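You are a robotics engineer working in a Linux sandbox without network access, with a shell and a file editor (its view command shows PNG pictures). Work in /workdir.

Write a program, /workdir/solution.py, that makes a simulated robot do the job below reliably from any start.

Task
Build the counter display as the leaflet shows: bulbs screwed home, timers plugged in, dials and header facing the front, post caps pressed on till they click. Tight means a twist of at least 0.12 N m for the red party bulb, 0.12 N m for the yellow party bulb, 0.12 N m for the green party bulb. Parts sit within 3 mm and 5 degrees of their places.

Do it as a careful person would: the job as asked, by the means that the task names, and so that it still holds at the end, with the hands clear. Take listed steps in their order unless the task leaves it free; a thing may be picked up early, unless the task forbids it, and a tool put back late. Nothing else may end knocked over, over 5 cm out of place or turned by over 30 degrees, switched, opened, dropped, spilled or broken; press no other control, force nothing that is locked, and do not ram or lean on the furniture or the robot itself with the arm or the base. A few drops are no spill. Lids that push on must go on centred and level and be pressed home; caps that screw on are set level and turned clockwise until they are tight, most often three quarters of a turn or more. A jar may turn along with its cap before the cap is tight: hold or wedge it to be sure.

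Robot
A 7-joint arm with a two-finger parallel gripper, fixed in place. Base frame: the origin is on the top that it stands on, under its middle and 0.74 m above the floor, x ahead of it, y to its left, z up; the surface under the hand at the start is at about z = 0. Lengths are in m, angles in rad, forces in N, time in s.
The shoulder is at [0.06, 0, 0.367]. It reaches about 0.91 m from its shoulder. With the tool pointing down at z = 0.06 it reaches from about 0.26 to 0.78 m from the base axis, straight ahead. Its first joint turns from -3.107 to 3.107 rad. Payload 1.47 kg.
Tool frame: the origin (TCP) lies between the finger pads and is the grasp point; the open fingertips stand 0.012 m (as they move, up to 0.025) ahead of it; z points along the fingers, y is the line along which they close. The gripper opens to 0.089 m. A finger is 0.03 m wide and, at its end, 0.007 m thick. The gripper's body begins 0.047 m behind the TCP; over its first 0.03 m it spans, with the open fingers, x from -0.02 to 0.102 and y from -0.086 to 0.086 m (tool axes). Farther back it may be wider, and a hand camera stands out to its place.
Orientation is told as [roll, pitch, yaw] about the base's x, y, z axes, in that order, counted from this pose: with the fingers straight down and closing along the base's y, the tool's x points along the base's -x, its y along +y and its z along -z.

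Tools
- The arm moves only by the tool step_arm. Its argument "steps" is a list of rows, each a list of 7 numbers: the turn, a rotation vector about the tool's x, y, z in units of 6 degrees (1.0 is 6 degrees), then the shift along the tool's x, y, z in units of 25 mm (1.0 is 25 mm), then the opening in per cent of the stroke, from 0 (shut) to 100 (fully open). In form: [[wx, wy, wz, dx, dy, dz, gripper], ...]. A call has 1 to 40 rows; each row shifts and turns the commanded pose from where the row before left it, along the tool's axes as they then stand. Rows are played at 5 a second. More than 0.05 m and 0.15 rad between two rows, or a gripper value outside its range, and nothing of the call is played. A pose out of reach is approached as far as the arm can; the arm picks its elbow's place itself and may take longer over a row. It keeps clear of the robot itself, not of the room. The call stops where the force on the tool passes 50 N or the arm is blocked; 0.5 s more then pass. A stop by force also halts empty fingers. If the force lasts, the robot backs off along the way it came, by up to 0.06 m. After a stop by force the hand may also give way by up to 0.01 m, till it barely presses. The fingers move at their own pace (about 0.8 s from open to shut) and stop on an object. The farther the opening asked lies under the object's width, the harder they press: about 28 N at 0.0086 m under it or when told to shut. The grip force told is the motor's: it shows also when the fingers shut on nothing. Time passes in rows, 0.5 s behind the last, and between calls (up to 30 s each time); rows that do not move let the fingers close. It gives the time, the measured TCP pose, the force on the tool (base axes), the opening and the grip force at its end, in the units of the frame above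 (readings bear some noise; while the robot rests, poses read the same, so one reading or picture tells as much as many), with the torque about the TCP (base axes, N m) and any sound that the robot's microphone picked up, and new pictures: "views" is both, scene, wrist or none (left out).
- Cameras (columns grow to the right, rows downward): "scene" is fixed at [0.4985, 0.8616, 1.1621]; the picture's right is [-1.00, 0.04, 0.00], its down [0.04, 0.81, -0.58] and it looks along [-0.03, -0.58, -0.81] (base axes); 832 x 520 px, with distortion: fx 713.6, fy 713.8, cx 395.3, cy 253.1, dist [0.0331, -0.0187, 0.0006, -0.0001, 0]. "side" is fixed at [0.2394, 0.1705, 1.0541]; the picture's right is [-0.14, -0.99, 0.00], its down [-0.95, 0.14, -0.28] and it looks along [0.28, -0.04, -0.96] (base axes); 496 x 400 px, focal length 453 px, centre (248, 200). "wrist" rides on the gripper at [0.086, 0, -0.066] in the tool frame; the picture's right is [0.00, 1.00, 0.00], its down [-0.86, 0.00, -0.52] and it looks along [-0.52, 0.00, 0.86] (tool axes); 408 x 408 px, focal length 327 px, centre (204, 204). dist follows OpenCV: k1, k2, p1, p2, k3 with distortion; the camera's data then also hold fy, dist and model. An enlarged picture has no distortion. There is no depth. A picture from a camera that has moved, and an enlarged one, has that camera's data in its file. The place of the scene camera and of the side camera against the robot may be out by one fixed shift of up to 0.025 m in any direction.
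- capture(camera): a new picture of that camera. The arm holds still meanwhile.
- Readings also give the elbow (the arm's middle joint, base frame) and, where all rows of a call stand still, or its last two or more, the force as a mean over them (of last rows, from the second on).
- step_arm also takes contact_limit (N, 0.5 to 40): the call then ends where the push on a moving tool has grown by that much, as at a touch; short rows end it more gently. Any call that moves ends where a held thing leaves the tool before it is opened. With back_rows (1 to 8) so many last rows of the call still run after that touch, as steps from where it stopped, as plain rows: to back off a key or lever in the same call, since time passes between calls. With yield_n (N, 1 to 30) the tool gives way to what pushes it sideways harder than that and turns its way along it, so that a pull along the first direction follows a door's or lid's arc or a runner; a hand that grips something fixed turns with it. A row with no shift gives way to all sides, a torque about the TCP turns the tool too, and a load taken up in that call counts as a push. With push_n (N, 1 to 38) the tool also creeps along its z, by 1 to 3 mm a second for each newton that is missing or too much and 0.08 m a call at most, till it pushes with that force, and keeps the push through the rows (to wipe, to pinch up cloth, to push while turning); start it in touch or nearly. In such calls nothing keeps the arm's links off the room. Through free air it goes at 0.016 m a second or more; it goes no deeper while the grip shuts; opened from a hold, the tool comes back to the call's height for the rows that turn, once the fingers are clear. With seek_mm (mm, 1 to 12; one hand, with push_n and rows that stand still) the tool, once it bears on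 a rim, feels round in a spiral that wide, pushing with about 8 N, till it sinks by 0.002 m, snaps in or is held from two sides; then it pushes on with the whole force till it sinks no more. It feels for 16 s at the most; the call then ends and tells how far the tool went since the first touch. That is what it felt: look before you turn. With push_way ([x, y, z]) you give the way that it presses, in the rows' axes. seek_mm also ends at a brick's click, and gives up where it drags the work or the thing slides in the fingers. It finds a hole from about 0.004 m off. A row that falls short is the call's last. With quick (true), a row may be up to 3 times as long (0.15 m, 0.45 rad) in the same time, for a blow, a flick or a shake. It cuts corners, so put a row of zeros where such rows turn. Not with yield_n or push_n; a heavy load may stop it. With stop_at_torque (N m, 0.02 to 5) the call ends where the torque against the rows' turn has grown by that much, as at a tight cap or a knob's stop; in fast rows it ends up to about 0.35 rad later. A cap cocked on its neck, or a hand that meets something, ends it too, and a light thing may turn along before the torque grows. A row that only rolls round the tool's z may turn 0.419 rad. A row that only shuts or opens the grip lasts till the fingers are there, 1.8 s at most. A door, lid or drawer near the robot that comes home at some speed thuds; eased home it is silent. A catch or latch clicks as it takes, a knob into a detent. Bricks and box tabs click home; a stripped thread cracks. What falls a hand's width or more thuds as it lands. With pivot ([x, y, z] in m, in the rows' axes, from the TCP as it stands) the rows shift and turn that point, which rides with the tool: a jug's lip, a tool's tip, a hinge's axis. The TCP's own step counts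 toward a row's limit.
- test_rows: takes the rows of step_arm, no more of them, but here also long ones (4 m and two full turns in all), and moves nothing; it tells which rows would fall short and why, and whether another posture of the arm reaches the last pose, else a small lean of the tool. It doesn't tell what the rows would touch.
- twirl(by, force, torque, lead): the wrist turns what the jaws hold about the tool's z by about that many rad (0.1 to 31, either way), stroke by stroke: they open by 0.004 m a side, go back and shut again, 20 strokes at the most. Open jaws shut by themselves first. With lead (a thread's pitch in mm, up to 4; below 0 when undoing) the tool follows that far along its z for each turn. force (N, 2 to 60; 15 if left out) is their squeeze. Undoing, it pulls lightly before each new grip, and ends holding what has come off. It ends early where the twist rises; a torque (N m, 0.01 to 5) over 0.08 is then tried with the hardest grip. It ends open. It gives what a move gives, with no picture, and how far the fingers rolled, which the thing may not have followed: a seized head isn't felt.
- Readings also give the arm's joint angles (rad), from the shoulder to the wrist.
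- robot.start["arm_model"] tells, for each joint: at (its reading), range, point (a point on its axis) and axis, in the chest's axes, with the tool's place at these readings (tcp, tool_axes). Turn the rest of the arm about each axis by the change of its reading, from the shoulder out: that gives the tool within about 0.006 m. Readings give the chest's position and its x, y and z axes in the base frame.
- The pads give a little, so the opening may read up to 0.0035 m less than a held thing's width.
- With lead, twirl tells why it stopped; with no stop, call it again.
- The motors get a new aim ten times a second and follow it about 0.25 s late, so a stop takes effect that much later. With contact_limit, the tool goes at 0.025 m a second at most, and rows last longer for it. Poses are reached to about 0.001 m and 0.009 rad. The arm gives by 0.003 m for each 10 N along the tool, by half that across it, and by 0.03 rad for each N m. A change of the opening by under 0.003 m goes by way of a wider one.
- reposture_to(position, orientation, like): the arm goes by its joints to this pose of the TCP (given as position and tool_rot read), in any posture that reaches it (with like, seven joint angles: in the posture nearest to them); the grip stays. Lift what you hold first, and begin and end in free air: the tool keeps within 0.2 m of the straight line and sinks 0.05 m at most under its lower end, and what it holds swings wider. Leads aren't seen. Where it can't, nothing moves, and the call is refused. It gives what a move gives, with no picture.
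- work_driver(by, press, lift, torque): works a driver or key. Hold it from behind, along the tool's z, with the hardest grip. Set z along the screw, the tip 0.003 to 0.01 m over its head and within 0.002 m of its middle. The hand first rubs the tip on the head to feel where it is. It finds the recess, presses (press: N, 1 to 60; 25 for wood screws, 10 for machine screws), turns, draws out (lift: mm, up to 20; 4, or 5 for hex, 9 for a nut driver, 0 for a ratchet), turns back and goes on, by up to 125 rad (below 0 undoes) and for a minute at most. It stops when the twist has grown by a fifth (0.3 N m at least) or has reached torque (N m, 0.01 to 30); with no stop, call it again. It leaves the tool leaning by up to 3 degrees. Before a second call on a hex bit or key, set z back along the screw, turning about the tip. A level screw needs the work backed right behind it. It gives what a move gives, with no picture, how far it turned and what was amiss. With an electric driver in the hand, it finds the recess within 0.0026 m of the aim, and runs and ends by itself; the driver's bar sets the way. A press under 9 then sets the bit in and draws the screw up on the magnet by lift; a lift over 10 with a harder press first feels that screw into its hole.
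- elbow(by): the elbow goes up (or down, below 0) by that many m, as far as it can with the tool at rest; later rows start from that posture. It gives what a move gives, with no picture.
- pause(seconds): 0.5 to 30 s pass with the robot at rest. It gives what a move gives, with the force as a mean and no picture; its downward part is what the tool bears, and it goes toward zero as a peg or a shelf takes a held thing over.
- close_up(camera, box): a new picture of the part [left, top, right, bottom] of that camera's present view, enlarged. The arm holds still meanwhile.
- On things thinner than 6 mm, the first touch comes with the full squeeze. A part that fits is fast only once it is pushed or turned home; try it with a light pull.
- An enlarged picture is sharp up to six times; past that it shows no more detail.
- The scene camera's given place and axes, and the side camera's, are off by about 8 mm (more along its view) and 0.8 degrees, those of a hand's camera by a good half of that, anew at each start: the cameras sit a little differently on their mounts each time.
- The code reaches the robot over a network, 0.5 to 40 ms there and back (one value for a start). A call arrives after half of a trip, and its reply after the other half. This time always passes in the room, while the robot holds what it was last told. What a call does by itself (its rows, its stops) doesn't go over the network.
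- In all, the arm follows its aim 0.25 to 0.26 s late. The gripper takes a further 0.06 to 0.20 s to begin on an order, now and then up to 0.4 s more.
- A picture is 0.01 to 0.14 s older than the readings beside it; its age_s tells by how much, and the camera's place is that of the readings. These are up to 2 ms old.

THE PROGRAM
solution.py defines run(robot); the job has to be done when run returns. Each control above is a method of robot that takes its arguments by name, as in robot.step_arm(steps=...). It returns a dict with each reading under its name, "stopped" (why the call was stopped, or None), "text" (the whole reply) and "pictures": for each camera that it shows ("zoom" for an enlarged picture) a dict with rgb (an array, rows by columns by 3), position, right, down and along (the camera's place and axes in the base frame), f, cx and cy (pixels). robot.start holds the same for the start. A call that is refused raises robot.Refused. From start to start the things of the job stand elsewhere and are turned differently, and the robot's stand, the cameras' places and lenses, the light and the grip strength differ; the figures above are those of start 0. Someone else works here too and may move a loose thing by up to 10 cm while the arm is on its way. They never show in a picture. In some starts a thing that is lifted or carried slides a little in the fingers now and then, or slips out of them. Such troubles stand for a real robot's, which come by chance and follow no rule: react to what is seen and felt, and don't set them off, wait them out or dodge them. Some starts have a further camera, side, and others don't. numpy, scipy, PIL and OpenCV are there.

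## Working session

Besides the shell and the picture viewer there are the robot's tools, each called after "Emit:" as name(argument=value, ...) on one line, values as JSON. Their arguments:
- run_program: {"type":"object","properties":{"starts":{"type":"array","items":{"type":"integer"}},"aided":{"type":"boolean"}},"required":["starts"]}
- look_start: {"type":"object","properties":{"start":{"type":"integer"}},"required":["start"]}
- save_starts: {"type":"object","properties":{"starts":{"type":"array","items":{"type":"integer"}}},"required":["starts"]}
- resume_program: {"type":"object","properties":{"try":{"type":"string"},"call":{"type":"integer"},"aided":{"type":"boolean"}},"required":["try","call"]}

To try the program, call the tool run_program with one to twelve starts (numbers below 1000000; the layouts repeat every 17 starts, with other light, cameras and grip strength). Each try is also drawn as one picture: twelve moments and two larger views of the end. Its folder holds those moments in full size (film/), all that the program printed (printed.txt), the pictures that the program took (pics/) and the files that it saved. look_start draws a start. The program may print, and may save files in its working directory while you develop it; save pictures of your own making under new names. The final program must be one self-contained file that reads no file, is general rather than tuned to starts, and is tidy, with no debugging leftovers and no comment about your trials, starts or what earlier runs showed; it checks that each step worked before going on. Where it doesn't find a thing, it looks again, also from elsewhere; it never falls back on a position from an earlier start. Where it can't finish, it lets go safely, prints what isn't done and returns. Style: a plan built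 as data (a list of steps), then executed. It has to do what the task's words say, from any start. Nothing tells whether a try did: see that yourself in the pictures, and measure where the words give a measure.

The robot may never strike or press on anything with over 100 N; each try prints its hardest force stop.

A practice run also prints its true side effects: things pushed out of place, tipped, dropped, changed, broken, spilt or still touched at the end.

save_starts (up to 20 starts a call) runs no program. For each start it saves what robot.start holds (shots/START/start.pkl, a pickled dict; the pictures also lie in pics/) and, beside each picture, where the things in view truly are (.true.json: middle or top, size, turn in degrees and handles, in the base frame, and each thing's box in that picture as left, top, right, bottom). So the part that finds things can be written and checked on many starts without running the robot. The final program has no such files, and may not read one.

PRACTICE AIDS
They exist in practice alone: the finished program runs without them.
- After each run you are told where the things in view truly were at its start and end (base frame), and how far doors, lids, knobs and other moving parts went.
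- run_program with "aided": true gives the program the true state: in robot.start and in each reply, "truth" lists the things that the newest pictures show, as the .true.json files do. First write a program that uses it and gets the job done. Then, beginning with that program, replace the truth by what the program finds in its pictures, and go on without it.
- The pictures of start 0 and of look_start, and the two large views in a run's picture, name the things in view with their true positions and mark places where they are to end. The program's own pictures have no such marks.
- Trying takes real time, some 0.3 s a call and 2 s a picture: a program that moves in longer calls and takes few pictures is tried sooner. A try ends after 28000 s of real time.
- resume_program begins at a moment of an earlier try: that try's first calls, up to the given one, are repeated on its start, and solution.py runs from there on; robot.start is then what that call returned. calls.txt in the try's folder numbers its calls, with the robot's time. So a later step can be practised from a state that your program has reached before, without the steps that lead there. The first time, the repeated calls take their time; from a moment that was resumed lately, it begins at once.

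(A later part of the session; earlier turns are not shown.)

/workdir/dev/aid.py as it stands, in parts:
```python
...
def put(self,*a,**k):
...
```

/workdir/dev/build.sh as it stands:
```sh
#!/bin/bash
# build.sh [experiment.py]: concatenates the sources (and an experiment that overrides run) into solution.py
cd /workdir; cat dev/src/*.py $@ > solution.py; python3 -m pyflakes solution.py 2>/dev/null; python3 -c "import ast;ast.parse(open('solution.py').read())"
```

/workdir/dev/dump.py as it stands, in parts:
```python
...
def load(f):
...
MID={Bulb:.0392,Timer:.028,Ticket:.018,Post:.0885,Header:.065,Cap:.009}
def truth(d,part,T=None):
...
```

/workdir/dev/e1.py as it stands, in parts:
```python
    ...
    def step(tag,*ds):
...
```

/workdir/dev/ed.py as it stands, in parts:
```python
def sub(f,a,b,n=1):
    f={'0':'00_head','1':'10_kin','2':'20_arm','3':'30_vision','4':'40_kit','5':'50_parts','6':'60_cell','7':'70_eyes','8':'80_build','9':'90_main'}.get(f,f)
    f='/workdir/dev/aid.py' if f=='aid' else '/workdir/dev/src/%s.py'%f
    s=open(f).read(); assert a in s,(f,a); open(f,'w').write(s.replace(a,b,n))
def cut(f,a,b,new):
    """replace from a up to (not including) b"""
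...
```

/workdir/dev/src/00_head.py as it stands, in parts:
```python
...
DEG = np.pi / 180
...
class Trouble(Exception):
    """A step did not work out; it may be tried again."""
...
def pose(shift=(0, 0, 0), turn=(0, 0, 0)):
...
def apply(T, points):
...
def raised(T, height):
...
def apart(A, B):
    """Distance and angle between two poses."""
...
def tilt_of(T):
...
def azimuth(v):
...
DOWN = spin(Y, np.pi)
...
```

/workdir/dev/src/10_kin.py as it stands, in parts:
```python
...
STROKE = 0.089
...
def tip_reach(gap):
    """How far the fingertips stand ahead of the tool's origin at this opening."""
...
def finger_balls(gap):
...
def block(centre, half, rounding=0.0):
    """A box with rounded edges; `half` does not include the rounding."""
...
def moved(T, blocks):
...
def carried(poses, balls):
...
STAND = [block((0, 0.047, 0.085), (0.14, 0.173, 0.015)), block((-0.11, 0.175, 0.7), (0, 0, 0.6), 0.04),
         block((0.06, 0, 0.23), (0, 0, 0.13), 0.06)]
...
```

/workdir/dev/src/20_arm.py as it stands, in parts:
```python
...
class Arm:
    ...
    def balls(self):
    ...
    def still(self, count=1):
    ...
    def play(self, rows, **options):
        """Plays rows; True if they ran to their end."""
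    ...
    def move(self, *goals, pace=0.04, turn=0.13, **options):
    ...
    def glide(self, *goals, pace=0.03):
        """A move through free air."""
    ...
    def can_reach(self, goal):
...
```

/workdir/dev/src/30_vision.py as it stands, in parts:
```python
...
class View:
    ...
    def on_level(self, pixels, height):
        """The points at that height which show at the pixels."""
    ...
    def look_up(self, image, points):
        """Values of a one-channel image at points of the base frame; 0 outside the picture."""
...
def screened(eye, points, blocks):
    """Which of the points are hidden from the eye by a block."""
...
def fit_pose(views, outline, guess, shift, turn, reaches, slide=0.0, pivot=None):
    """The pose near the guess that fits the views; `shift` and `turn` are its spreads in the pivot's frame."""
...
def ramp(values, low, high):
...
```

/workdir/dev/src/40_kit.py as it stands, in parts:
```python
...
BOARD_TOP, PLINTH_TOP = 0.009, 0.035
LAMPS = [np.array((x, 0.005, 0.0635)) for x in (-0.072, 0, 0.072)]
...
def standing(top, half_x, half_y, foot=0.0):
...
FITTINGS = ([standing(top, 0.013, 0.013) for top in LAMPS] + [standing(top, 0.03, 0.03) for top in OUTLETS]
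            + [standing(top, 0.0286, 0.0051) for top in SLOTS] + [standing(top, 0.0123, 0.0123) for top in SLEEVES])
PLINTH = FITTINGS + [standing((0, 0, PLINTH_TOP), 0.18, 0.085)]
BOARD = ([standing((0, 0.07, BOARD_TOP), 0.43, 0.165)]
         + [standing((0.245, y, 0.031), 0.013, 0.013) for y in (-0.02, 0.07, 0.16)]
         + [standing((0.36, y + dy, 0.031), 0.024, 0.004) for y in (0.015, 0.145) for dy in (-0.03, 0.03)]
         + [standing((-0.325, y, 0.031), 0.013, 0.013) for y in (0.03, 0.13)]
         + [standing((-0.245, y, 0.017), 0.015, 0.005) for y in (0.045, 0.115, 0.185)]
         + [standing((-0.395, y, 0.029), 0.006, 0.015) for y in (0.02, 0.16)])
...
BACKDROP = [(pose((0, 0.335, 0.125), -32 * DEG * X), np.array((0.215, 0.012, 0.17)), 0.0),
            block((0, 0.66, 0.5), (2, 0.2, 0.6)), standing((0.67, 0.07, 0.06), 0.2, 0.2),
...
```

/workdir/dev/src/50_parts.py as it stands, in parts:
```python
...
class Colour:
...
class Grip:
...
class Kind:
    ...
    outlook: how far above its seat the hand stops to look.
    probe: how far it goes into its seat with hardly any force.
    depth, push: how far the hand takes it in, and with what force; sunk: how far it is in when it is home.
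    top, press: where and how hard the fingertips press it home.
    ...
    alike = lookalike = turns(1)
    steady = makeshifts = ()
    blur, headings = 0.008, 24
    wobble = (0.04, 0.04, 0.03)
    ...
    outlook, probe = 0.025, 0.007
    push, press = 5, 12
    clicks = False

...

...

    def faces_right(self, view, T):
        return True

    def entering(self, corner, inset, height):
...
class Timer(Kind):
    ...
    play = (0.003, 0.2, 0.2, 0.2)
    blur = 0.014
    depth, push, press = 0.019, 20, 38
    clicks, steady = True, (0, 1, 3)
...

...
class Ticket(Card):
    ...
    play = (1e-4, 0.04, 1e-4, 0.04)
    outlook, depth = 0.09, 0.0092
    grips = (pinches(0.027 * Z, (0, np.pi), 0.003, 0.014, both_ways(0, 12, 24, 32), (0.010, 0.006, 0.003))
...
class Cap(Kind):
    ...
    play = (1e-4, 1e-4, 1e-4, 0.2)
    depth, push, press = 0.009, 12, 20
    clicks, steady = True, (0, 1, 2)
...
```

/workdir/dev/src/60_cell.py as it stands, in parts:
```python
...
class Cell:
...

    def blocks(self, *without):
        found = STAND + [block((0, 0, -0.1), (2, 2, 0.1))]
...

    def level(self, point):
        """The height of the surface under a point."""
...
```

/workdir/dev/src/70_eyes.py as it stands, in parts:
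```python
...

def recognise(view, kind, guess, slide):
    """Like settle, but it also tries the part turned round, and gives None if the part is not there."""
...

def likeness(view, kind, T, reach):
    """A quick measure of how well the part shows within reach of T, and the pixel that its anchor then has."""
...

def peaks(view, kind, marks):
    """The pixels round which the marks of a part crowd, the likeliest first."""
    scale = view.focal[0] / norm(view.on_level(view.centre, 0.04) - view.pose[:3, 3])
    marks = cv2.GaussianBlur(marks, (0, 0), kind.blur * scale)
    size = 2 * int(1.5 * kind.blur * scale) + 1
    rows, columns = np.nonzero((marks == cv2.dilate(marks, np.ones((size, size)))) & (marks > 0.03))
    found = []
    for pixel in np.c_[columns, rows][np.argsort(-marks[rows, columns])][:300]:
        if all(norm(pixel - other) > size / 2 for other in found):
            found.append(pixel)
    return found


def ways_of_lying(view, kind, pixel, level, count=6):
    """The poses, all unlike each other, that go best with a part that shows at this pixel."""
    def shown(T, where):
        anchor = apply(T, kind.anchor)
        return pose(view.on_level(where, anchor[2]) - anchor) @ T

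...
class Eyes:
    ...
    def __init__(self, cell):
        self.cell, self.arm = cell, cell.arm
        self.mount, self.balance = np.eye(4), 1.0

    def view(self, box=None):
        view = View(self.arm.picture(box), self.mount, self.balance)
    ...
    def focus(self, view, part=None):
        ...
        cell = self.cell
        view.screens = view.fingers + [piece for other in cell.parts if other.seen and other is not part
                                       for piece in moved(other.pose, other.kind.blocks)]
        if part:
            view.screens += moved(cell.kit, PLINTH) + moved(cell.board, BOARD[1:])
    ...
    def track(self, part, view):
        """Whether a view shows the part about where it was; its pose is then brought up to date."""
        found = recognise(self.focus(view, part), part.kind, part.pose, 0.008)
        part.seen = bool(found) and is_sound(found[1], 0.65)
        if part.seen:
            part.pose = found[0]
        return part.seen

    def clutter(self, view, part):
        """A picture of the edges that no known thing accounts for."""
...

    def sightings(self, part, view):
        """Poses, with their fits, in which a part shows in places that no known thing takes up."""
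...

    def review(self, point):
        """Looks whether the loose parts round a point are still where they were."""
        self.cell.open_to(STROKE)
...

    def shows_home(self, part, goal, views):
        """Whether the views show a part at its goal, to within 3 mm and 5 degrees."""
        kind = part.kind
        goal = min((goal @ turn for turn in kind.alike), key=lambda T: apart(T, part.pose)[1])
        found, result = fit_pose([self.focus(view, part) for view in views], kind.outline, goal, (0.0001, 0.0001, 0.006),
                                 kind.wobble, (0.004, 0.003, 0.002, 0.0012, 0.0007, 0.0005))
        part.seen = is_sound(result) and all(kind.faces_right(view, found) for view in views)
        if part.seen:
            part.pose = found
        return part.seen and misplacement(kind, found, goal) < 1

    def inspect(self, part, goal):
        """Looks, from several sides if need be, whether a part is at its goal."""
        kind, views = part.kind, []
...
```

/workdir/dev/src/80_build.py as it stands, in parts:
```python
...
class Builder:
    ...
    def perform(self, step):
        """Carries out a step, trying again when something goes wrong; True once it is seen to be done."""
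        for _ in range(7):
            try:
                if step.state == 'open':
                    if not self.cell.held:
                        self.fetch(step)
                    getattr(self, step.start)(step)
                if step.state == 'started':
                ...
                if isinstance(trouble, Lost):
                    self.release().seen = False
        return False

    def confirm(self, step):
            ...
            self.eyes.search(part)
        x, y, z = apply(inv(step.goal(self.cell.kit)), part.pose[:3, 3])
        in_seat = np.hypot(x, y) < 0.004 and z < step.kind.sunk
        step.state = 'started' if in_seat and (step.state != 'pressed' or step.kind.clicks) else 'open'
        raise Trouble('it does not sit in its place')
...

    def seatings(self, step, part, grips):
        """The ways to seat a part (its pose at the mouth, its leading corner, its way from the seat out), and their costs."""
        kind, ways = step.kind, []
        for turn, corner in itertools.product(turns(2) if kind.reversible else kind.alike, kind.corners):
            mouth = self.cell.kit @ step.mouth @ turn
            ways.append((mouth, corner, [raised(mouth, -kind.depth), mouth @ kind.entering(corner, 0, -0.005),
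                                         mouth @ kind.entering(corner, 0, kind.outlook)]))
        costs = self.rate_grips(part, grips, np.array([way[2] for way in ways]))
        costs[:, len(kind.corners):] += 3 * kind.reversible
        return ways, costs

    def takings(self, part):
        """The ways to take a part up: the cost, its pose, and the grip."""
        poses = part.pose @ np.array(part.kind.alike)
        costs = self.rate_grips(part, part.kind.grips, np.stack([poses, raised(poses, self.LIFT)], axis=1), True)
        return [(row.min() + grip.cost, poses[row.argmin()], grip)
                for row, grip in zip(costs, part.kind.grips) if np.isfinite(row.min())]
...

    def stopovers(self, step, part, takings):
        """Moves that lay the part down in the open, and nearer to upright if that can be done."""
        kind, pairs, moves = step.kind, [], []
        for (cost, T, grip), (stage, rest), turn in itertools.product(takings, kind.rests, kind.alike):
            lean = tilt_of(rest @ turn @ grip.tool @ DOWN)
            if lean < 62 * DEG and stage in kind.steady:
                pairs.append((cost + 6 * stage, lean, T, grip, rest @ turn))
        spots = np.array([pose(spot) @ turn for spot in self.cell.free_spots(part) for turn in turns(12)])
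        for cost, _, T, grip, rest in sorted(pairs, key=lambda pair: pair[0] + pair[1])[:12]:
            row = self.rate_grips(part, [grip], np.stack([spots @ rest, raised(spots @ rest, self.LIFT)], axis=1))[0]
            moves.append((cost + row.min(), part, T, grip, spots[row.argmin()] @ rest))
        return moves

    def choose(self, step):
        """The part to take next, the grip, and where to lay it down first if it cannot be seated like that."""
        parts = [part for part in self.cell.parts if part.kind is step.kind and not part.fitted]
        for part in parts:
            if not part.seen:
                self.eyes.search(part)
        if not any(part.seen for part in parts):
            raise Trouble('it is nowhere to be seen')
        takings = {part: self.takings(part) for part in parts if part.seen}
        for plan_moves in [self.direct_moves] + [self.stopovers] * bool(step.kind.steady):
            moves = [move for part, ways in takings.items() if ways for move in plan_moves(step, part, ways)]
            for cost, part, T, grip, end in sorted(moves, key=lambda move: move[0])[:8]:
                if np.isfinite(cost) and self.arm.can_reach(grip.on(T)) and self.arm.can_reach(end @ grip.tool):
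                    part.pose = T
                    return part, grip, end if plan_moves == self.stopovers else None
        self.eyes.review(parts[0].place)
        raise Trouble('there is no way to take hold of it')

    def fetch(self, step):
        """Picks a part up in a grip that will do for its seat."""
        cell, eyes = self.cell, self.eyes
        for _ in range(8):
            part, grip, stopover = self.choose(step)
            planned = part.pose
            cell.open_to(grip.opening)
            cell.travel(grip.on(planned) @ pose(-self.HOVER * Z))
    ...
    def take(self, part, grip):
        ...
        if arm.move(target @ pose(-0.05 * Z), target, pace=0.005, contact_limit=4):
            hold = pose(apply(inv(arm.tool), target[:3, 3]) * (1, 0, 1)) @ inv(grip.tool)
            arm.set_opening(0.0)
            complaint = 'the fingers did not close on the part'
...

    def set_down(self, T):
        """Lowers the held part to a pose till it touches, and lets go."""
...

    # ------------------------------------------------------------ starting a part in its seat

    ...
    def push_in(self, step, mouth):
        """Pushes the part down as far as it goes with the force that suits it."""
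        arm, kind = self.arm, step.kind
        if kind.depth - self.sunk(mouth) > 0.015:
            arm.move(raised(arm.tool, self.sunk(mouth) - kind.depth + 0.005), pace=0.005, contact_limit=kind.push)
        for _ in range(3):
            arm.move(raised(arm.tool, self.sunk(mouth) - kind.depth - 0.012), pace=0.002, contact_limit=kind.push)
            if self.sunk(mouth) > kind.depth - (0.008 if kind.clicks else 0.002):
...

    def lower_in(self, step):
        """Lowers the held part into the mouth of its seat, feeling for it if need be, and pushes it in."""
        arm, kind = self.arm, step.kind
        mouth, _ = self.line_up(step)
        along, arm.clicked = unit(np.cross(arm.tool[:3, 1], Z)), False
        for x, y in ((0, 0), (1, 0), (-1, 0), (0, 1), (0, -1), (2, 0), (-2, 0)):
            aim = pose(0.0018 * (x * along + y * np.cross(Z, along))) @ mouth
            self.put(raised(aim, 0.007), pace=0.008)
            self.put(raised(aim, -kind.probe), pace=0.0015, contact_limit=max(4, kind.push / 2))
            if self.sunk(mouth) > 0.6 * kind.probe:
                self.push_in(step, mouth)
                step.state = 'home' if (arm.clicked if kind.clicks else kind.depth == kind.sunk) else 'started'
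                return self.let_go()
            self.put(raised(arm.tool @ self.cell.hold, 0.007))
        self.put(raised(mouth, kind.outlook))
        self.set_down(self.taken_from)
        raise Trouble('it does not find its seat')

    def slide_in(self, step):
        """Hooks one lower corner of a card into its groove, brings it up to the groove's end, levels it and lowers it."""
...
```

View /workdir/start0/pics/000_scene.png

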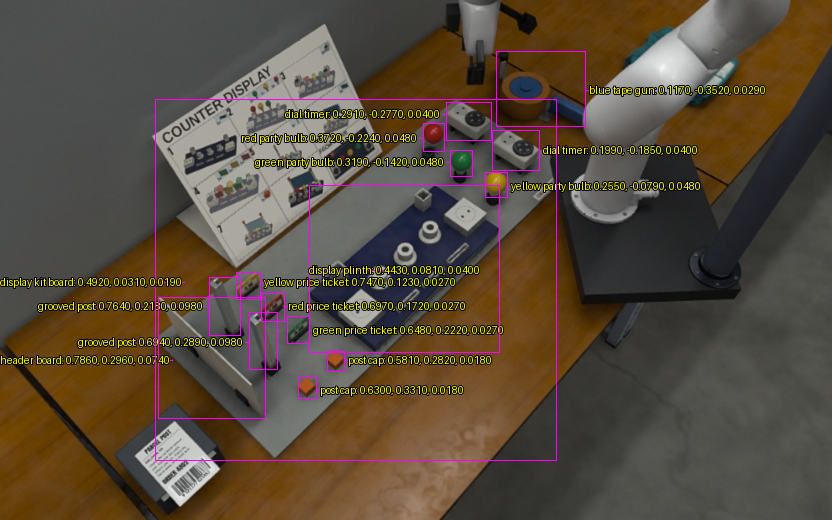

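```bash
cd /workdir/dev && cp -r src src_v3a && cat > /tmp/e.py <<'EOF'
import sys; sys.path.insert(0,'/workdir/dev')
from ed import *
cut('8','    def seatings(','    def takings(','''    def seatings(self, step, part, grips):
        """The ways to seat a part (its pose at the mouth, its leading corner, its way out of the seat), and their costs."""
        kind, ways, extras = step.kind, [], []
        for (turn, extra), corner in itertools.product([(turn, 0) for turn in kind.alike] + kind.makeshifts, kind.corners):
            mouth = self.cell.kit @ step.mouth @ turn
            extras.append(extra)
            ways.append((mouth, corner, [raised(mouth, -kind.depth), mouth @ kind.entering(corner, 0, -0.005),
                                         mouth @ kind.entering(corner, 0, kind.outlook)]))
        return ways, self.rate_grips(part, grips, np.array([way[2] for way in ways])) + extras

    def lifts(self, poses):
        return np.stack([poses, raised(poses, self.LIFT)], axis=1)

''')
sub('8',"np.stack([poses, raised(poses, self.LIFT)], axis=1), True)\n        return [(row","self.lifts(poses), True)\n        return [(row")
cut('8','    def stopovers(','    def fetch(','''    def stopovers(self, step, part, takings):
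        """Moves that lay the part down in the open, where it can be taken up for its seat, or else nearer to upright."""
        kind, moves = step.kind, []
        spots = np.array([pose(spot) @ turn for spot in self.cell.free_spots(part) for turn in turns(12)])
        seatings = self.seatings(step, part, kind.grips)[1].min(1) + [grip.cost for grip in kind.grips]
        for stage, rest in kind.rests:
            def handiest(offers, count):
                offers = [(cost + lean, T, grip, rest @ turn) for cost, T, grip in offers for turn in kind.alike
                          if (lean := tilt_of(rest @ turn @ grip.tool @ DOWN)) < 62 * DEG and np.isfinite(cost)]
                return sorted(offers, key=lambda offer: offer[0])[:count * (stage in kind.steady)]

            layings, onward = handiest(takings, 5), np.full(len(spots), 20.0 + 6 * stage)
            for cost, _, grip, lying in handiest(zip(seatings, seatings, kind.grips), 12 * bool(layings)):
                onward = np.minimum(onward, cost + self.rate_grips(part, [grip], self.lifts(spots @ lying), True)[0])
            for cost, T, grip, lying in layings:
                row = self.rate_grips(part, [grip], self.lifts(spots @ lying))[0] + onward
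                moves.append((cost + row.min(), part, T, grip, spots[row.argmin()] @ lying))
        return moves

    def choose(self, step):
        """The part to take next, the grip, and where to lay it down first if it cannot be seated like that."""
        parts = [step.part] if step.part else [part for part in self.cell.parts if part.kind is step.kind and not part.fitted]
        for part in parts:
            if not part.seen:
                self.eyes.search(part)
        if not any(part.seen for part in parts):
            raise Trouble('it is nowhere to be seen')
        takings = {part: self.takings(part) for part in parts if part.seen}
        for plan_moves in [self.direct_moves] + [self.stopovers] * bool(step.kind.steady):
            moves = [move for part, ways in takings.items() if ways for move in plan_moves(step, part, ways)]
            for cost, part, T, grip, end in sorted(moves, key=lambda move: move[0])[:8]:
                if np.isfinite(cost) and self.arm.can_reach(grip.on(T)) and self.arm.can_reach(end @ grip.tool):
                    part.pose = T
                    return part, grip, end if plan_moves == self.stopovers else None
        self.eyes.review(parts[0].place)
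        raise Trouble('there is no way to take hold of it')

''')
sub('5',"    steady = makeshifts = ()\n","    steady, makeshifts = (), []\n")
sub('8','''        cell, eyes = self.cell, self.eyes
        for _ in range(8):
''','''        cell, eyes = self.cell, self.eyes
        if isinstance(step.kind, Card):
            eyes.face(next(part for part in cell.parts if part.kind is step.kind))
        for _ in range(8):
''')
sub('8','''            hold = pose(apply(inv(arm.tool), target[:3, 3]) * (1, 0, 1)) @ inv(grip.tool)
''','''            if carried(target[None], finger_balls(grip.width))[0, :, 2].min() < self.cell.level(part.place) + 0.006:
                arm.move(raised(target, -0.007), pace=0.001, contact_limit=2)
                arm.glide(raised(arm.tool, tip_reach(grip.width) - tip_reach(grip.opening) + 0.0003))
                target[2, 3] = arm.tool[2, 3]
            hold = pose(apply(inv(arm.tool), target[:3, 3]) * (1, 0, 1)) @ inv(grip.tool)
''')
cut('8','    def set_down(','    # ------------------------------------------------------------ starting','''    def feel(self):
        """Lets the held part, which bears on the rim of a hole, feel round for the way in."""
        arm = self.arm
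        arm.play(arm.still(2), push_n=6, seek_mm=4, push_way=(-arm.tool[2, :3]).tolist())

    def set_down(self, T):
        """Lowers the held part to a pose till it touches, and lets go."""
        self.cell.travel(raised(T, self.LIFT) @ inv(self.cell.hold))
        if self.put(raised(T, 0.01), pace=0.005, contact_limit=4):
            self.put(raised(T, -0.01), pace=0.002, contact_limit=3)
        if self.sunk(T) < -0.004 and tilt_of(T) < 0.3:
            self.feel()
        self.let_go()

''')
cut('8','    def lower_in(','    def slide_in(','''    def lower_in(self, step):
        """Lowers the held part into the mouth of its seat, feeling for it if need be, and pushes it in."""
        arm, kind = self.arm, step.kind
        arm.clicked = False
        for _ in range(3):
            mouth, _ = self.line_up(step)
            self.put(raised(mouth, 0.007), pace=0.008)
            self.put(raised(mouth, -kind.probe), pace=0.0015, contact_limit=kind.touch)
            if self.sunk(mouth) < 0.6 * kind.probe:
                self.feel()
            if self.sunk(mouth) > 0.6 * kind.probe:
                self.push_in(step, mouth)
                step.state = 'home' if (arm.clicked if kind.clicks else kind.depth == kind.sunk) else 'started'
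                return self.let_go()
            arm.glide(raised(arm.tool, max(self.sunk(mouth), 0) + 0.02), pace=0.008)
        self.set_down(self.taken_from)
        raise Trouble('it does not find its seat')

''')
sub('8','''        arm, kind = self.arm, step.kind
        mouth, corner = self.line_up(step)
''','''        arm, kind = self.arm, step.kind
        if self.grip.width > 0.01:
            return self.lower_in(step)
        mouth, corner = self.line_up(step)
''')
sub('5',"    push, press = 5, 12\n","    touch, push, press = 4, 5, 12\n")
sub('5',"    probe: how far it goes into its seat with hardly any force.\n","    probe, touch: how far it goes into its seat at first, and with at most what force.\n")
sub('5',"depth, push, press = 0.019, 20, 38","depth, touch, push, press = 0.019, 10, 20, 38")
sub('5',"depth, push, press = 0.009, 12, 20","depth, touch, push, press = 0.009, 6, 12, 20")
sub('5',"outlook, depth = 0.09, 0.0092","outlook, depth, touch = 0.09, 0.0092, 1.5")
# confirm / recover
sub('8','''        x, y, z = apply(inv(step.goal(self.cell.kit)), part.pose[:3, 3])
        in_seat = np.hypot(x, y) < 0.004 and z < step.kind.sunk
''','''        goal = step.kind.nearest(step.goal(self.cell.kit), part.pose)
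        x, y, z = apply(inv(goal), part.pose[:3, 3])
        in_seat = part.seen and np.hypot(x, y) < 0.004 and z < step.kind.sunk and apart(goal, part.pose)[1] < 20 * DEG
''')
sub('5','''    def faces_right(self, view, T):
        return True
''','''    def nearest(self, T, other):
        """Of the poses in which the part is the same as at T, the one that is least turned against the other pose."""
        return min((T @ turn for turn in self.alike), key=lambda same: apart(same, other)[1])

    def faces_right(self, view, T):
        return True
''')
sub('8','''            try:
                if step.state == 'open':
                    if not self.cell.held:
''','''            try:
                if lost:
                    self.eyes.retrace(lost, (self.taken_from, raised(self.cell.kit @ step.mouth, -step.kind.probe)))
                    lost = None
                if step.state == 'open':
                    if not self.cell.held:
''')
sub('8','''        for _ in range(7):
            try:
''','''        lost = None
        for _ in range(7):
            try:
''')
sub('8',"                    self.release().seen = False\n","                    lost = self.release()\n                    lost.seen = False\n")
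cut('7','def recognise(','def likeness(','''def recognise(views, kind, guess, refine):
    """Refines the guess, and the part turned round; gives the pose and the fit that hold up best, or None."""
    best, least = None, 0
    for turn in kind.lookalike:
        found, result = refine(guess @ turn)
        if is_sound(result) and result.merit > least and all(kind.faces_right(view, found) for view in views):
            best, least = (found, result), 1.15 * result.merit
    return best


''')
sub('7','''        found = recognise(self.focus(view, part), part.kind, part.pose, 0.008)
''','''        views = [self.focus(view, part)]
        found = recognise(views, part.kind, part.pose, lambda guess: settle(views, part.kind, guess, 0.008))
''')
cut('7','    def shows_home(','    def inspect(','''    def shows_home(self, part, goal, views):
        """Whether the views show a part at its goal, to within 3 mm and 5 degrees."""
        kind, views = part.kind, [self.focus(view, part) for view in views]
        goal = kind.nearest(goal, part.pose)
        believed = min((goal @ turn for turn in kind.lookalike), key=lambda T: apart(T, part.pose)[1])
        found = recognise(views, kind, believed, lambda guess: fit_pose(
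            views, kind.outline, guess, (0.0001, 0.0001, 0.006), kind.wobble, (0.004, 0.003, 0.002, 0.0012, 0.0007, 0.0005)))
        part.seen = bool(found)
        if part.seen:
            part.pose = found[0]
        return part.seen and misplacement(kind, part.pose, goal) < 1

''')
sub('7','''    def review(self, point):
''','''    def retrace(self, part, haunts):
        """Looks whether a part that left the fingers right over one of its haunts has dropped into it."""
        last = part.pose
        for T in haunts:
            if norm((T - last)[:2, 3]) < 0.02:
                part.pose = T
                self.cell.open_to(STROKE)
                if self.track(part, self.look_at(part.place, 0.2 + part.kind.anchor[2], slant=40 * DEG, part=part)):
                    return
        part.pose = last

    def face(self, part):
        """Looks at the face of a standing card, since its edge does not show where it is along its length."""
        if part.seen and tilt_of(part.pose) < 0.3:
            sides = azimuth(part.pose[:, 1]) + np.array((0, np.pi))
            view = self.look_at(part.place, 0.16 + 2.5 * part.kind.anchor[2], sides, 40 * DEG, part)
            if not self.track(part, view):
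                self.search(part, view)

    def review(self, point):
''')
sub('7',"        if part.seen:\n            part.pose = found\n        return part.seen\n\n    def spot","        if part.seen:\n            part.pose = bedded(kind, found, self.cell.level(apply(found, kind.anchor)))\n        return part.seen\n\n    def spot")
EOF
python3 /tmp/e.py && cd /workdir && bash dev/build.sh && ls runs/020_start2/*.pkl | xargs -n1 basename | tr '\n' ' ' && echo && python3 dev/brief.py 20:2 | grep -v "torque grew" | head -40; python3 --version
```

```text
d0005_spot0.pkl d0005_spot1.pkl d0005_spot2.pkl d0005_spot3.pkl d0005_spot4.pkl d0013_spot10.pkl d0013_spot11.pkl d0013_spot12.pkl d0013_spot5.pkl d0013_spot6.pkl d0013_spot7.pkl d0013_spot8.pkl d0013_spot9.pkl d0016_study12.pkl d0023_spot0.pkl d0030_hold0.pkl d0073_confirm0.pkl d0078_spot1.pkl d0083_spot1.pkl d0090_hold1.pkl d0133_confirm1.pkl d0140_spot2.pkl d0145_spot2.pkl d0152_hold2.pkl d0157_hold2.pkl d0200_confirm2.pkl d0207_spot3.pkl d0214_spot3.pkl d0216_study3.pkl d0223_study3.pkl d0228_spot3.pkl d0230_study3.pkl d0234_study3.pkl d0238_spot3.pkl d0240_spot3.pkl d0242_study3.pkl d0246_spot3.pkl d0249_study3.pkl d0256_study3.pkl d0261_spot3.pkl d0263_study3.pkl d0267_study3.pkl d0274_spot3.pkl d0276_study3.pkl d0280_spot3.pkl d0285_spot4.pkl d0292_hold4.pkl d0301_confirm4.pkl d0304_spot3.pkl d0306_study3.pkl d0311_spot3.pkl d0313_study3.pkl d0321_spot3.pkl d0328_hold3.pkl d0365_spot3.pkl d0371_spot3.pkl d0377_spot3.pkl d0383_spot3.pkl d0390_hold3.pkl d0426_spot3.pkl d0428_study3.pkl d0433_spot3.pkl d0435_study3.pkl d0443_spot3.pkl d0460_spot3.pkl d0468_hold3.pkl d0484_confirm3.pkl d0492_spot5.pkl d0510_confirm5.pkl d0517_spot6.pkl d0524_hold6.pkl d0536_confirm6.pkl d0542_spot7.pkl d0549_hold7.pkl d0568_spot7.pkl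 d0575_hold7.pkl d0580_hold7.pkl d0590_hold7.pkl d0600_hold7.pkl 
##### /workdir/runs/020_start2
== screw in the red bulb call 18 t=78
== screw in the yellow bulb call 73 t=187
 confirm 135 True views 2 0.41 err [-0.2 0.1 0.7] yaw - tilt 0.1/0 true off [ 0.2 -0. 0.5] sup 0.73 n 91
== screw in the green bulb call 135 t=306
 hold 152 foot shift [-2. -5.8 -0.7] turn [ 6. -2.5 -0.1] err [ 0.7 -0.4 -0.2] yaw - tilt 6.4/6 sup 0.67 n 94
 touch 160 foot [72.1 5.1 57.5] goal [72. 5. 56.5] F [0.6 1.2 0.8]
 confirm 202 True views 2 0.40 err [ 0.4 -0.6 0.4] yaw - tilt 0.8/0 true off [-0.1 0.1 0.5] sup 0.63 n 77
== plug in the left timer call 202 t=433
 ~stopped 211 reposture_to the held thing left the tool; the commanded pose is now the measured one
 ~moved 211 reposture_to t=457 dial timer [375. 140. 40.] -> [205. 119. 35.] yaw -45.0 -63.0 tilt 50 tcp [-92. 49. 208.]
 ~moved 211 reposture_to t=457 dial timer [360. 16. 80.] -> [375. 140. 40.] yaw -90.0 -45.0 tilt 0 tcp [-92. 49. 208.]
plug in the left timer: the part has left the fingers
 spot 214 dial timer False err [-296.3 -70.3 155.1] yaw -27 tilt 1.1/50 sup 0.38 n 12
 study 219 dial timer False err [-333.5 -449.8 -10.6] yaw 61 tilt 89.7/50 sup 0.12 n 22
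 study 226 dial timer False err [-192.6 -98.7 43.7] yaw -32 tilt 90.7/50 sup 0.39 n 26
 find 214 dial timer False err [-192.6 -98.7 43.7] yaw -32 tilt 90.7/50 cpu 63.6
 spot 228 dial timer False err [-296.3 -70.3 155.1] yaw -27 tilt 1.1/50 sup 0.32 n 13
 study 232 dial timer False err [ 46.1 -34.1 0.6] yaw -23 tilt 175.4/50 sup 0.18 n 24
 study 236 dial timer False err [-276.6 59.4 -4.4] yaw -117 tilt 45.0/50 sup 0.00 n 0
 find 228 dial timer False err [-276.6 59.4 -4.4] yaw -117 tilt 45.0/50 cpu 51.4
 spot 238 dial timer False err [-296.3 -70.3 155.1] yaw -27 tilt 1.1/50 sup 0.25 n 16
 find 238 dial timer False err [-296.3 -70.3 155.1] yaw -27 tilt 1.1/50 cpu 20.8
 spot 240 dial timer False err [-296.3 -70.3 155.1] yaw -27 tilt 1.1/50 sup 0.38 n 3
 study 244 dial timer False err [-163.9 -162.9 27.9] yaw 75 tilt 95.6/50 sup 0.28 n 42
 find 240 dial timer False err [-163.9 -162.9 27.9] yaw 75 tilt 95.6/50 cpu 33.8
 spot 246 dial timer False err [-296.3 -70.3 155.1] yaw -27 tilt 1.1/50 sup 0.00 n 0
 study 253 dial timer False err [-549.1 15.2 16.5] yaw 157 tilt 89.1/50 sup 0.17 n 25
 study 258 dial timer False err [-398.2 59.9 -1.2] yaw -126 tilt 47.8/50 sup 0.11 n 19
 find 246 dial timer False err [-398.2 59.9 -1.2] yaw -126 tilt 47.8/50 cpu 51.9
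 spot 261 dial timer False err [-296.3 -70.3 155.1] yaw -27 tilt 1.1/50 sup 0.00 n 0
 study 265 dial timer False err [-812.8 -81.3 -13.7] yaw -165 tilt 85.7/50 sup 0.20 n 28
 study 270 dial timer False err [-568.2 -190.6 -2.8] yaw 64 tilt 178.5/50 sup 0.24 n 29
 find 261 dial timer False err [-568.2 -190.6 -2.8] yaw 64 tilt 178.5/50 cpu 62.3
 spot 274 dial timer False err [-296.3 -70.3 155.1] yaw -27 tilt 1.1/50 sup 0.00 n 0
 study 278 dial timer False err [ -37.2 -163.9 -10.4] yaw 25 tilt 45.2/0 sup 0.11 n 22
 find 274 dial timer False err [ -37.2 -163.9 -10.4] yaw 25 tilt 45.2/0 cpu 40.3
 spot 280 dial timer False err [-296.3 -70.3 155.1] yaw -27 tilt 1.1/50 sup 0.00 n 0
 find 280 dial timer False err [-296.3 -70.3 155.1] yaw -27 tilt 1.1/50 cpu 5.4
== plug in the right timer call 301 t=953
Python 3.13.15
```

```bash
cd /workdir/dev && cat > /tmp/e.py <<'EOF'
import sys; sys.path.insert(0,'/workdir/dev')
from ed import *
cut('7','def peaks(','def ways_of_lying(','''def peaks(view, kind, marks):
    """The middles of the patches in which the marks of a part crowd, the densest first."""
    scale = view.focal[0] / norm(view.on_level(view.centre, 0.04) - view.pose[:3, 3])
    marks = cv2.GaussianBlur(marks, (0, 0), kind.blur * scale)
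    span = scale * norm(np.ptp(kind.balls[:, :3], axis=0))
    pixels = np.stack(np.meshgrid(*map(np.arange, view.size)), -1)
    for _ in range(12):
        top = np.unravel_index(marks.argmax(), marks.shape)
        if marks[top] < 0.02:
            return
        near = norm(pixels - pixels[top], axis=2) < max(0.8 * span, 2 * kind.blur * scale)
        labels = cv2.connectedComponents((near & (marks > 0.4 * marks[top])).astype(np.uint8))[1]
        patch = labels == labels[top]
        yield pixels[patch].mean(0)
        marks[cv2.GaussianBlur(patch.astype(np.float32), (0, 0), kind.blur * scale) > 0.05] = 0


''')
cut('7','    def clutter(','    def sightings(','''    def clutter(self, view, part=None):
        """A picture of the edges that no known thing accounts for, and that were not there during the survey."""
        cell, eye = self.cell, view.pose[:3, 3]
        pixels = np.stack(np.meshgrid(np.arange(1, view.size[0], 3), np.arange(1, view.size[1], 3)), -1)

        def outlines(blocks, operation):
            mask = screened(eye, view.on_level(pixels, -0.003).reshape(-1, 3), blocks).reshape(pixels.shape[:2])
            return cv2.morphologyEx(mask.astype(np.uint8), operation, np.ones((4, 4)))

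        known = outlines(view.fingers + STAND + moved(cell.kit, FITTINGS) + moved(cell.board, BOARD[1:] + BACKDROP[:2])
                         + cell.part_blocks(part), cv2.MORPH_DILATE)
        for B, half, _ in moved(cell.kit, PLINTH[-1:]) + moved(cell.board, BOARD[:1]):
            known |= outlines([(B, half, 0)], cv2.MORPH_GRADIENT)
            known |= outlines([(raised(B, half[2]), half * (1, 1, 0.01), 0)], cv2.MORPH_GRADIENT)
        for earlier, blemishes in self.blemishes:
            known |= earlier.look_up(blemishes, view.on_level(pixels, BOARD_TOP)) > 0.5
        light = np.log(view.rgb.mean(-1) + 15)
        sharp, soft = (np.hypot(*np.gradient(cv2.GaussianBlur(light, (0, 0), size))) for size in (1.0, 4.0))
        return ramp(sharp - soft, 0.008, 0.02) * (cv2.resize(known, tuple(view.size)) == 0)

''')
sub('7',"        self.mount, self.balance = np.eye(4), 1.0\n","        self.mount, self.balance = np.eye(4), 1.0\n        self.blemishes = []\n")
sub('7',"""                self.search(part, view)

    def lay_out""","""                self.search(part, view)
        if all(part.seen for part in cell.parts):
            self.blemishes = [(view, cv2.dilate(self.clutter(view), np.ones((5, 5)))) for view in views[:2] + views[-1:]]

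    def lay_out""")
cut('6','    def blocks(','    def level(','''    def part_blocks(self, without=None):
        return [piece for part in self.parts if part.seen and part is not without
                for piece in moved(part.pose, part.kind.blocks)]

    def blocks(self, without=None):
        """All that the arm must keep clear of, but for one part; that is the held one unless another is named."""
        found = STAND + [block((0, 0, -0.1), (2, 2, 0.1))]
        if self.kit is not None:
            found += moved(self.kit, PLINTH) + moved(self.board, BOARD + BACKDROP)
        return found + self.part_blocks(without or self.held)

''')
sub('7','''        view.screens = view.fingers + [piece for other in cell.parts if other.seen and other is not part
                                       for piece in moved(other.pose, other.kind.blocks)]
''','''        view.screens = view.fingers + cell.part_blocks(part)
''')
EOF
python3 /tmp/e.py && grep -n "blocks(" src/*.py | grep -v "def \|finger_blocks" && cd /workdir && bash dev/build.sh && cd dev && cat > t_clutter.py <<'EOF'
from dump import *
import os
if os.path.exists('/tmp/m.png'): os.remove('/tmp/m.png')
ims=[];fits_too=os.environ.get('FIT')
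def blemishes(r,s):
    fs=sorted(glob.glob('/workdir/runs/%03d_start%s/d*.pkl'%(int(r),s)))
    later=[f for f in fs if 'hold' in f][0];ref=load(later)[1].cell;out=[]
    first=[f for f in fs if f.endswith('spot0.pkl')][0];last=[f for f in fs if f.endswith('spot5.pkl')][0]
    for f in (first,last):
        d,eyes,views,part=load(f)
        for p,q in zip(eyes.cell.parts,ref.parts):
            if q is not ref.held: p.pose,p.seen=q.pose,True
        out.append((views[0],cv2.dilate(eyes.clutter(views[0]),np.ones((5,5)))))
    return out
B={}
for a in sys.argv[1:]:
    r,s,n,*i=a.split(':');f=sorted(glob.glob('/workdir/runs/%03d_start%s/d%04d_spot%s*.pkl'%(int(r),s,int(n),''.join(i))))[0]
    d,eyes,views,part=load(f);v=views[0];part.seen=False
    if int(n)>20:
        if (r,s) not in B: B[r,s]=blemishes(r,s)
        eyes.blemishes=B[r,s]
    t=time.time()
    m=part.kind.colour.paint(v.rgb) if part.kind.colour else eyes.clutter(v,part);im=draw(v,[]);im[...,0]=np.maximum(im[...,0],255*m);im[...,1]=im[...,1]*(1-m)
    for k,p in enumerate(list(peaks(v,part.kind,m))[:3]): cv2.circle(im,tuple(map(int,p)),12-3*k,(0,255,0),2)
    if fits_too:
      for fits in eyes.sightings(part,v):
        print(a,[('%.2f'%r.support,r.count,round(1000*norm(apply(T,MID[type(part.kind)]*Z)-truth(d,part,T)[0]['centre'])),round(tilt_of(T)/DEG)) for T,r in fits[:3]],'%.1fs'%(time.time()-t))
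    ims.append(im)
tile(ims,4)
EOF
ls ../runs/020_start14/*spot[34].pkl | xargs -n1 basename | tr '\n' ' '; python3 t_clutter.py 20:2:214 20:2:228 20:2:238 20:2:240 20:2:246 20:2:304 20:2:311 20:2:426
```

```text
src/60_cell.py:34:        return found + self.part_blocks(without or self.held)
src/60_cell.py:46:        gaps = clearance(spots[:, None], 0, [(B, half, rounding) for B, half, rounding in self.blocks(part)
src/60_cell.py:84:                if room(arm.tool[None], balls, self.blocks())[0] < 0.005:
src/60_cell.py:134:        arm, balls, blocks = self.arm, self.arm.balls(), self.blocks()
src/70_eyes.py:107:        view.screens = view.fingers + cell.part_blocks(part)
src/70_eyes.py:118:        blocks = cell.blocks()
src/70_eyes.py:124:            costs += [3 * screened(eye, spots, cell.blocks(part)).mean() for eye in (poses @ CAMERA_IN_TOOL)[:, :3, 3]]
src/70_eyes.py:231:                         + cell.part_blocks(part), cv2.MORPH_DILATE)
src/80_build.py:103:            costs[rows] = self.cell.rate(paths, balls, self.cell.blocks(part)).reshape(-1, len(places))
src/80_build.py:356:        costs = cell.rate(np.stack([raised(tools, 0.04), tools], axis=1), hand_balls(0), cell.blocks(step.part), -0.002)
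d0005_spot3.pkl d0005_spot4.pkl d0201_spot4.pkl d0221_spot3.pkl d0232_spot3.pkl d0241_spot3.pkl d0257_spot3.pkl d0273_spot3.pkl d0289_spot3.pkl 
```

View /tmp/m.png

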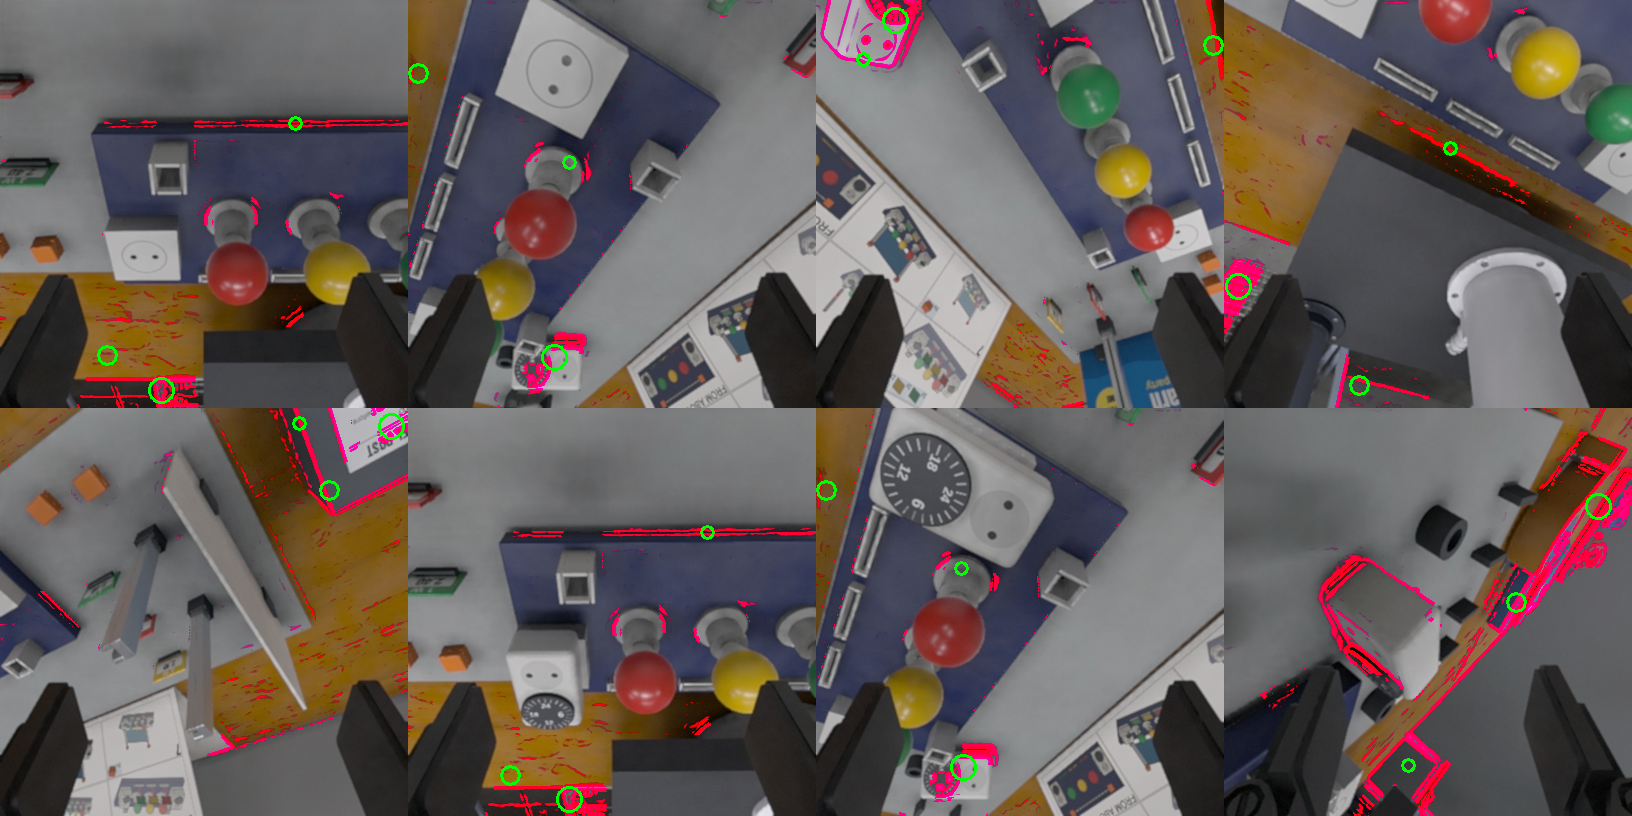

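```bash
cd /workdir/dev && cat > /tmp/e.py <<'EOF'
import sys; sys.path.insert(0,'/workdir/dev')
from ed import *
sub('4',"PLINTH = FITTINGS + [standing((0, 0, PLINTH_TOP), 0.18, 0.085)]","PLINTH = FITTINGS + [standing((0, 0, PLINTH_TOP), 0.18, 0.085, BOARD_TOP)]")
cut('7','    def clutter(','    def sightings(','''    def clutter(self, view, part=None):
        """A picture of the edges of grey things that are not accounted for, and were not there during the survey."""
        cell, eye = self.cell, view.pose[:3, 3]
        pixels = np.stack(np.meshgrid(np.arange(1, view.size[0], 3), np.arange(1, view.size[1], 3)), -1)

        def shadow(blocks, operation=cv2.MORPH_DILATE):
            mask = screened(eye, view.on_level(pixels, -0.003).reshape(-1, 3), blocks).reshape(pixels.shape[:2])
            return cv2.morphologyEx(mask.astype(np.uint8), operation, np.ones((4, 4)))

        known = shadow(view.fingers + STAND + moved(cell.kit, FITTINGS + ROSES)
                       + moved(cell.board, BOARD[1:] + BACKDROP[:2]) + cell.part_blocks(part))
        for B, half, _ in moved(cell.kit, PLINTH[-1:]) + moved(cell.board, BOARD[:1]):
            known |= shadow([(B, half, 0)], cv2.MORPH_GRADIENT)
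            known |= shadow([(raised(B, half[2]), half * (1, 1, 0.01), 0)], cv2.MORPH_GRADIENT)
        for earlier, blemishes in self.blemishes:
            known |= earlier.look_up(blemishes, view.on_level(pixels, BOARD_TOP)) > 0.3
        weight = (1 - known) * (0.3 + 0.7 * shadow(moved(cell.board, BOARD[:1])))
        light = np.log(view.rgb.mean(-1) + 15)
        sharp, soft = (np.hypot(*np.gradient(cv2.GaussianBlur(light, (0, 0), size))) for size in (1.0, 4.0))
        grey = cv2.dilate(ramp(view.rgb.min(-1) / (view.rgb.max(-1) + 10), 0.6, 0.7), np.ones((5, 5)))
        return ramp(sharp - soft, 0.005, 0.015) * grey * cv2.resize(weight, tuple(view.size))

''')
sub('4',"PLINTH = FITTINGS","ROSES = [standing((*top[:2], 0.040), 0.021, 0.021) for top in LAMPS]\nPLINTH = FITTINGS")
sub('5',"    blur = 0.014\n    depth, touch, push, press = 0.019","    blur = 0.018\n    depth, touch, push, press = 0.019")
EOF
python3 /tmp/e.py && cd /workdir && bash dev/build.sh && cd dev && FIT=1 python3 t_clutter.py 20:2:214 20:2:228 20:2:238 20:2:246 20:2:426 20:2:433 20:14:221 20:14:232 20:14:241 20:3:5:3 20:3:5:4 20:13:5:3
```

```text
20:2:214 [('0.44', 26, 562, 26), ('0.44', 26, 562, 26)] 4.1s
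20:2:214 [('0.35', 33, 320, 91), ('0.32', 32, 289, 91), ('0.31', 33, 285, 52)] 8.2s
20:2:228 [('0.86', 71, 11, 54), ('0.74', 45, 6, 98), ('0.62', 41, 17, 174)] 4.1s
20:2:228 [('0.46', 22, 397, 106), ('0.41', 24, 419, 88), ('0.38', 18, 420, 84)] 7.1s
20:2:238 [('0.94', 50, 2, 51), ('0.62', 21, 22, 92), ('0.44', 23, 28, 92)] 4.5s
20:2:238 [('0.49', 35, 88, 55), ('0.35', 25, 25, 89), ('0.41', 16, 24, 88)] 7.2s
20:2:246 [('0.54', 28, 734, 175), ('0.75', 18, 773, 166), ('0.40', 20, 749, 175)] 4.5s
20:2:246 [('0.53', 62, 668, 88), ('0.51', 41, 668, 89), ('0.48', 32, 665, 176)] 7.7s
20:2:426 [('0.37', 22, 36, 178), ('0.37', 22, 37, 173), ('0.31', 25, 34, 26)] 5.3s
20:2:426 [('0.53', 60, 410, 4), ('0.52', 60, 337, 2), ('0.60', 50, 459, 177)] 8.3s
20:2:433 [('0.88', 91, 2, 89), ('0.61', 46, 13, 88), ('0.33', 37, 4, 50)] 4.5s
20:2:433 [('0.44', 36, 71, 54), ('0.30', 32, 18, 44), ('0.25', 25, 79, 90)] 7.6s
20:14:221 [('0.56', 36, 44, 97), ('0.44', 34, 22, 90), ('0.49', 29, 36, 92)] 4.0s
20:14:221 [('0.53', 32, 44, 88), ('0.38', 35, 26, 90), ('0.37', 32, 25, 93)] 7.0s
20:14:232 [('0.65', 55, 1, 89), ('0.59', 44, 28, 89), ('0.48', 53, 34, 92)] 4.9s
20:14:232 [('0.45', 50, 21, 90), ('0.46', 37, 16, 90), ('0.38', 31, 4, 89)] 8.1s
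20:14:241 [('0.58', 35, 32, 177), ('0.42', 31, 38, 179), ('0.28', 27, 23, 87)] 5.1s
20:3:5:3 [('0.94', 94, 1, 1), ('0.83', 55, 7, 172), ('0.82', 55, 7, 172)] 4.7s
20:3:5:3 [('0.41', 45, 94, 46), ('0.37', 32, 107, 20), ('0.45', 26, 91, 167)] 7.9s
20:3:5:4 [('0.41', 45, 94, 46), ('0.37', 32, 107, 20), ('0.45', 26, 91, 167)] 4.2s
20:3:5:4 [('0.75', 50, 2, 91), ('0.75', 38, 14, 90), ('0.57', 27, 46, 91)] 6.9s
20:13:5:3 [('1.00', 94, 3, 24), ('0.71', 70, 7, 8), ('0.68', 54, 28, 91)] 4.7s
20:13:5:3 [('0.99', 82, 4, 24), ('0.80', 53, 3, 167), ('0.63', 66, 14, 88)] 8.2s
```

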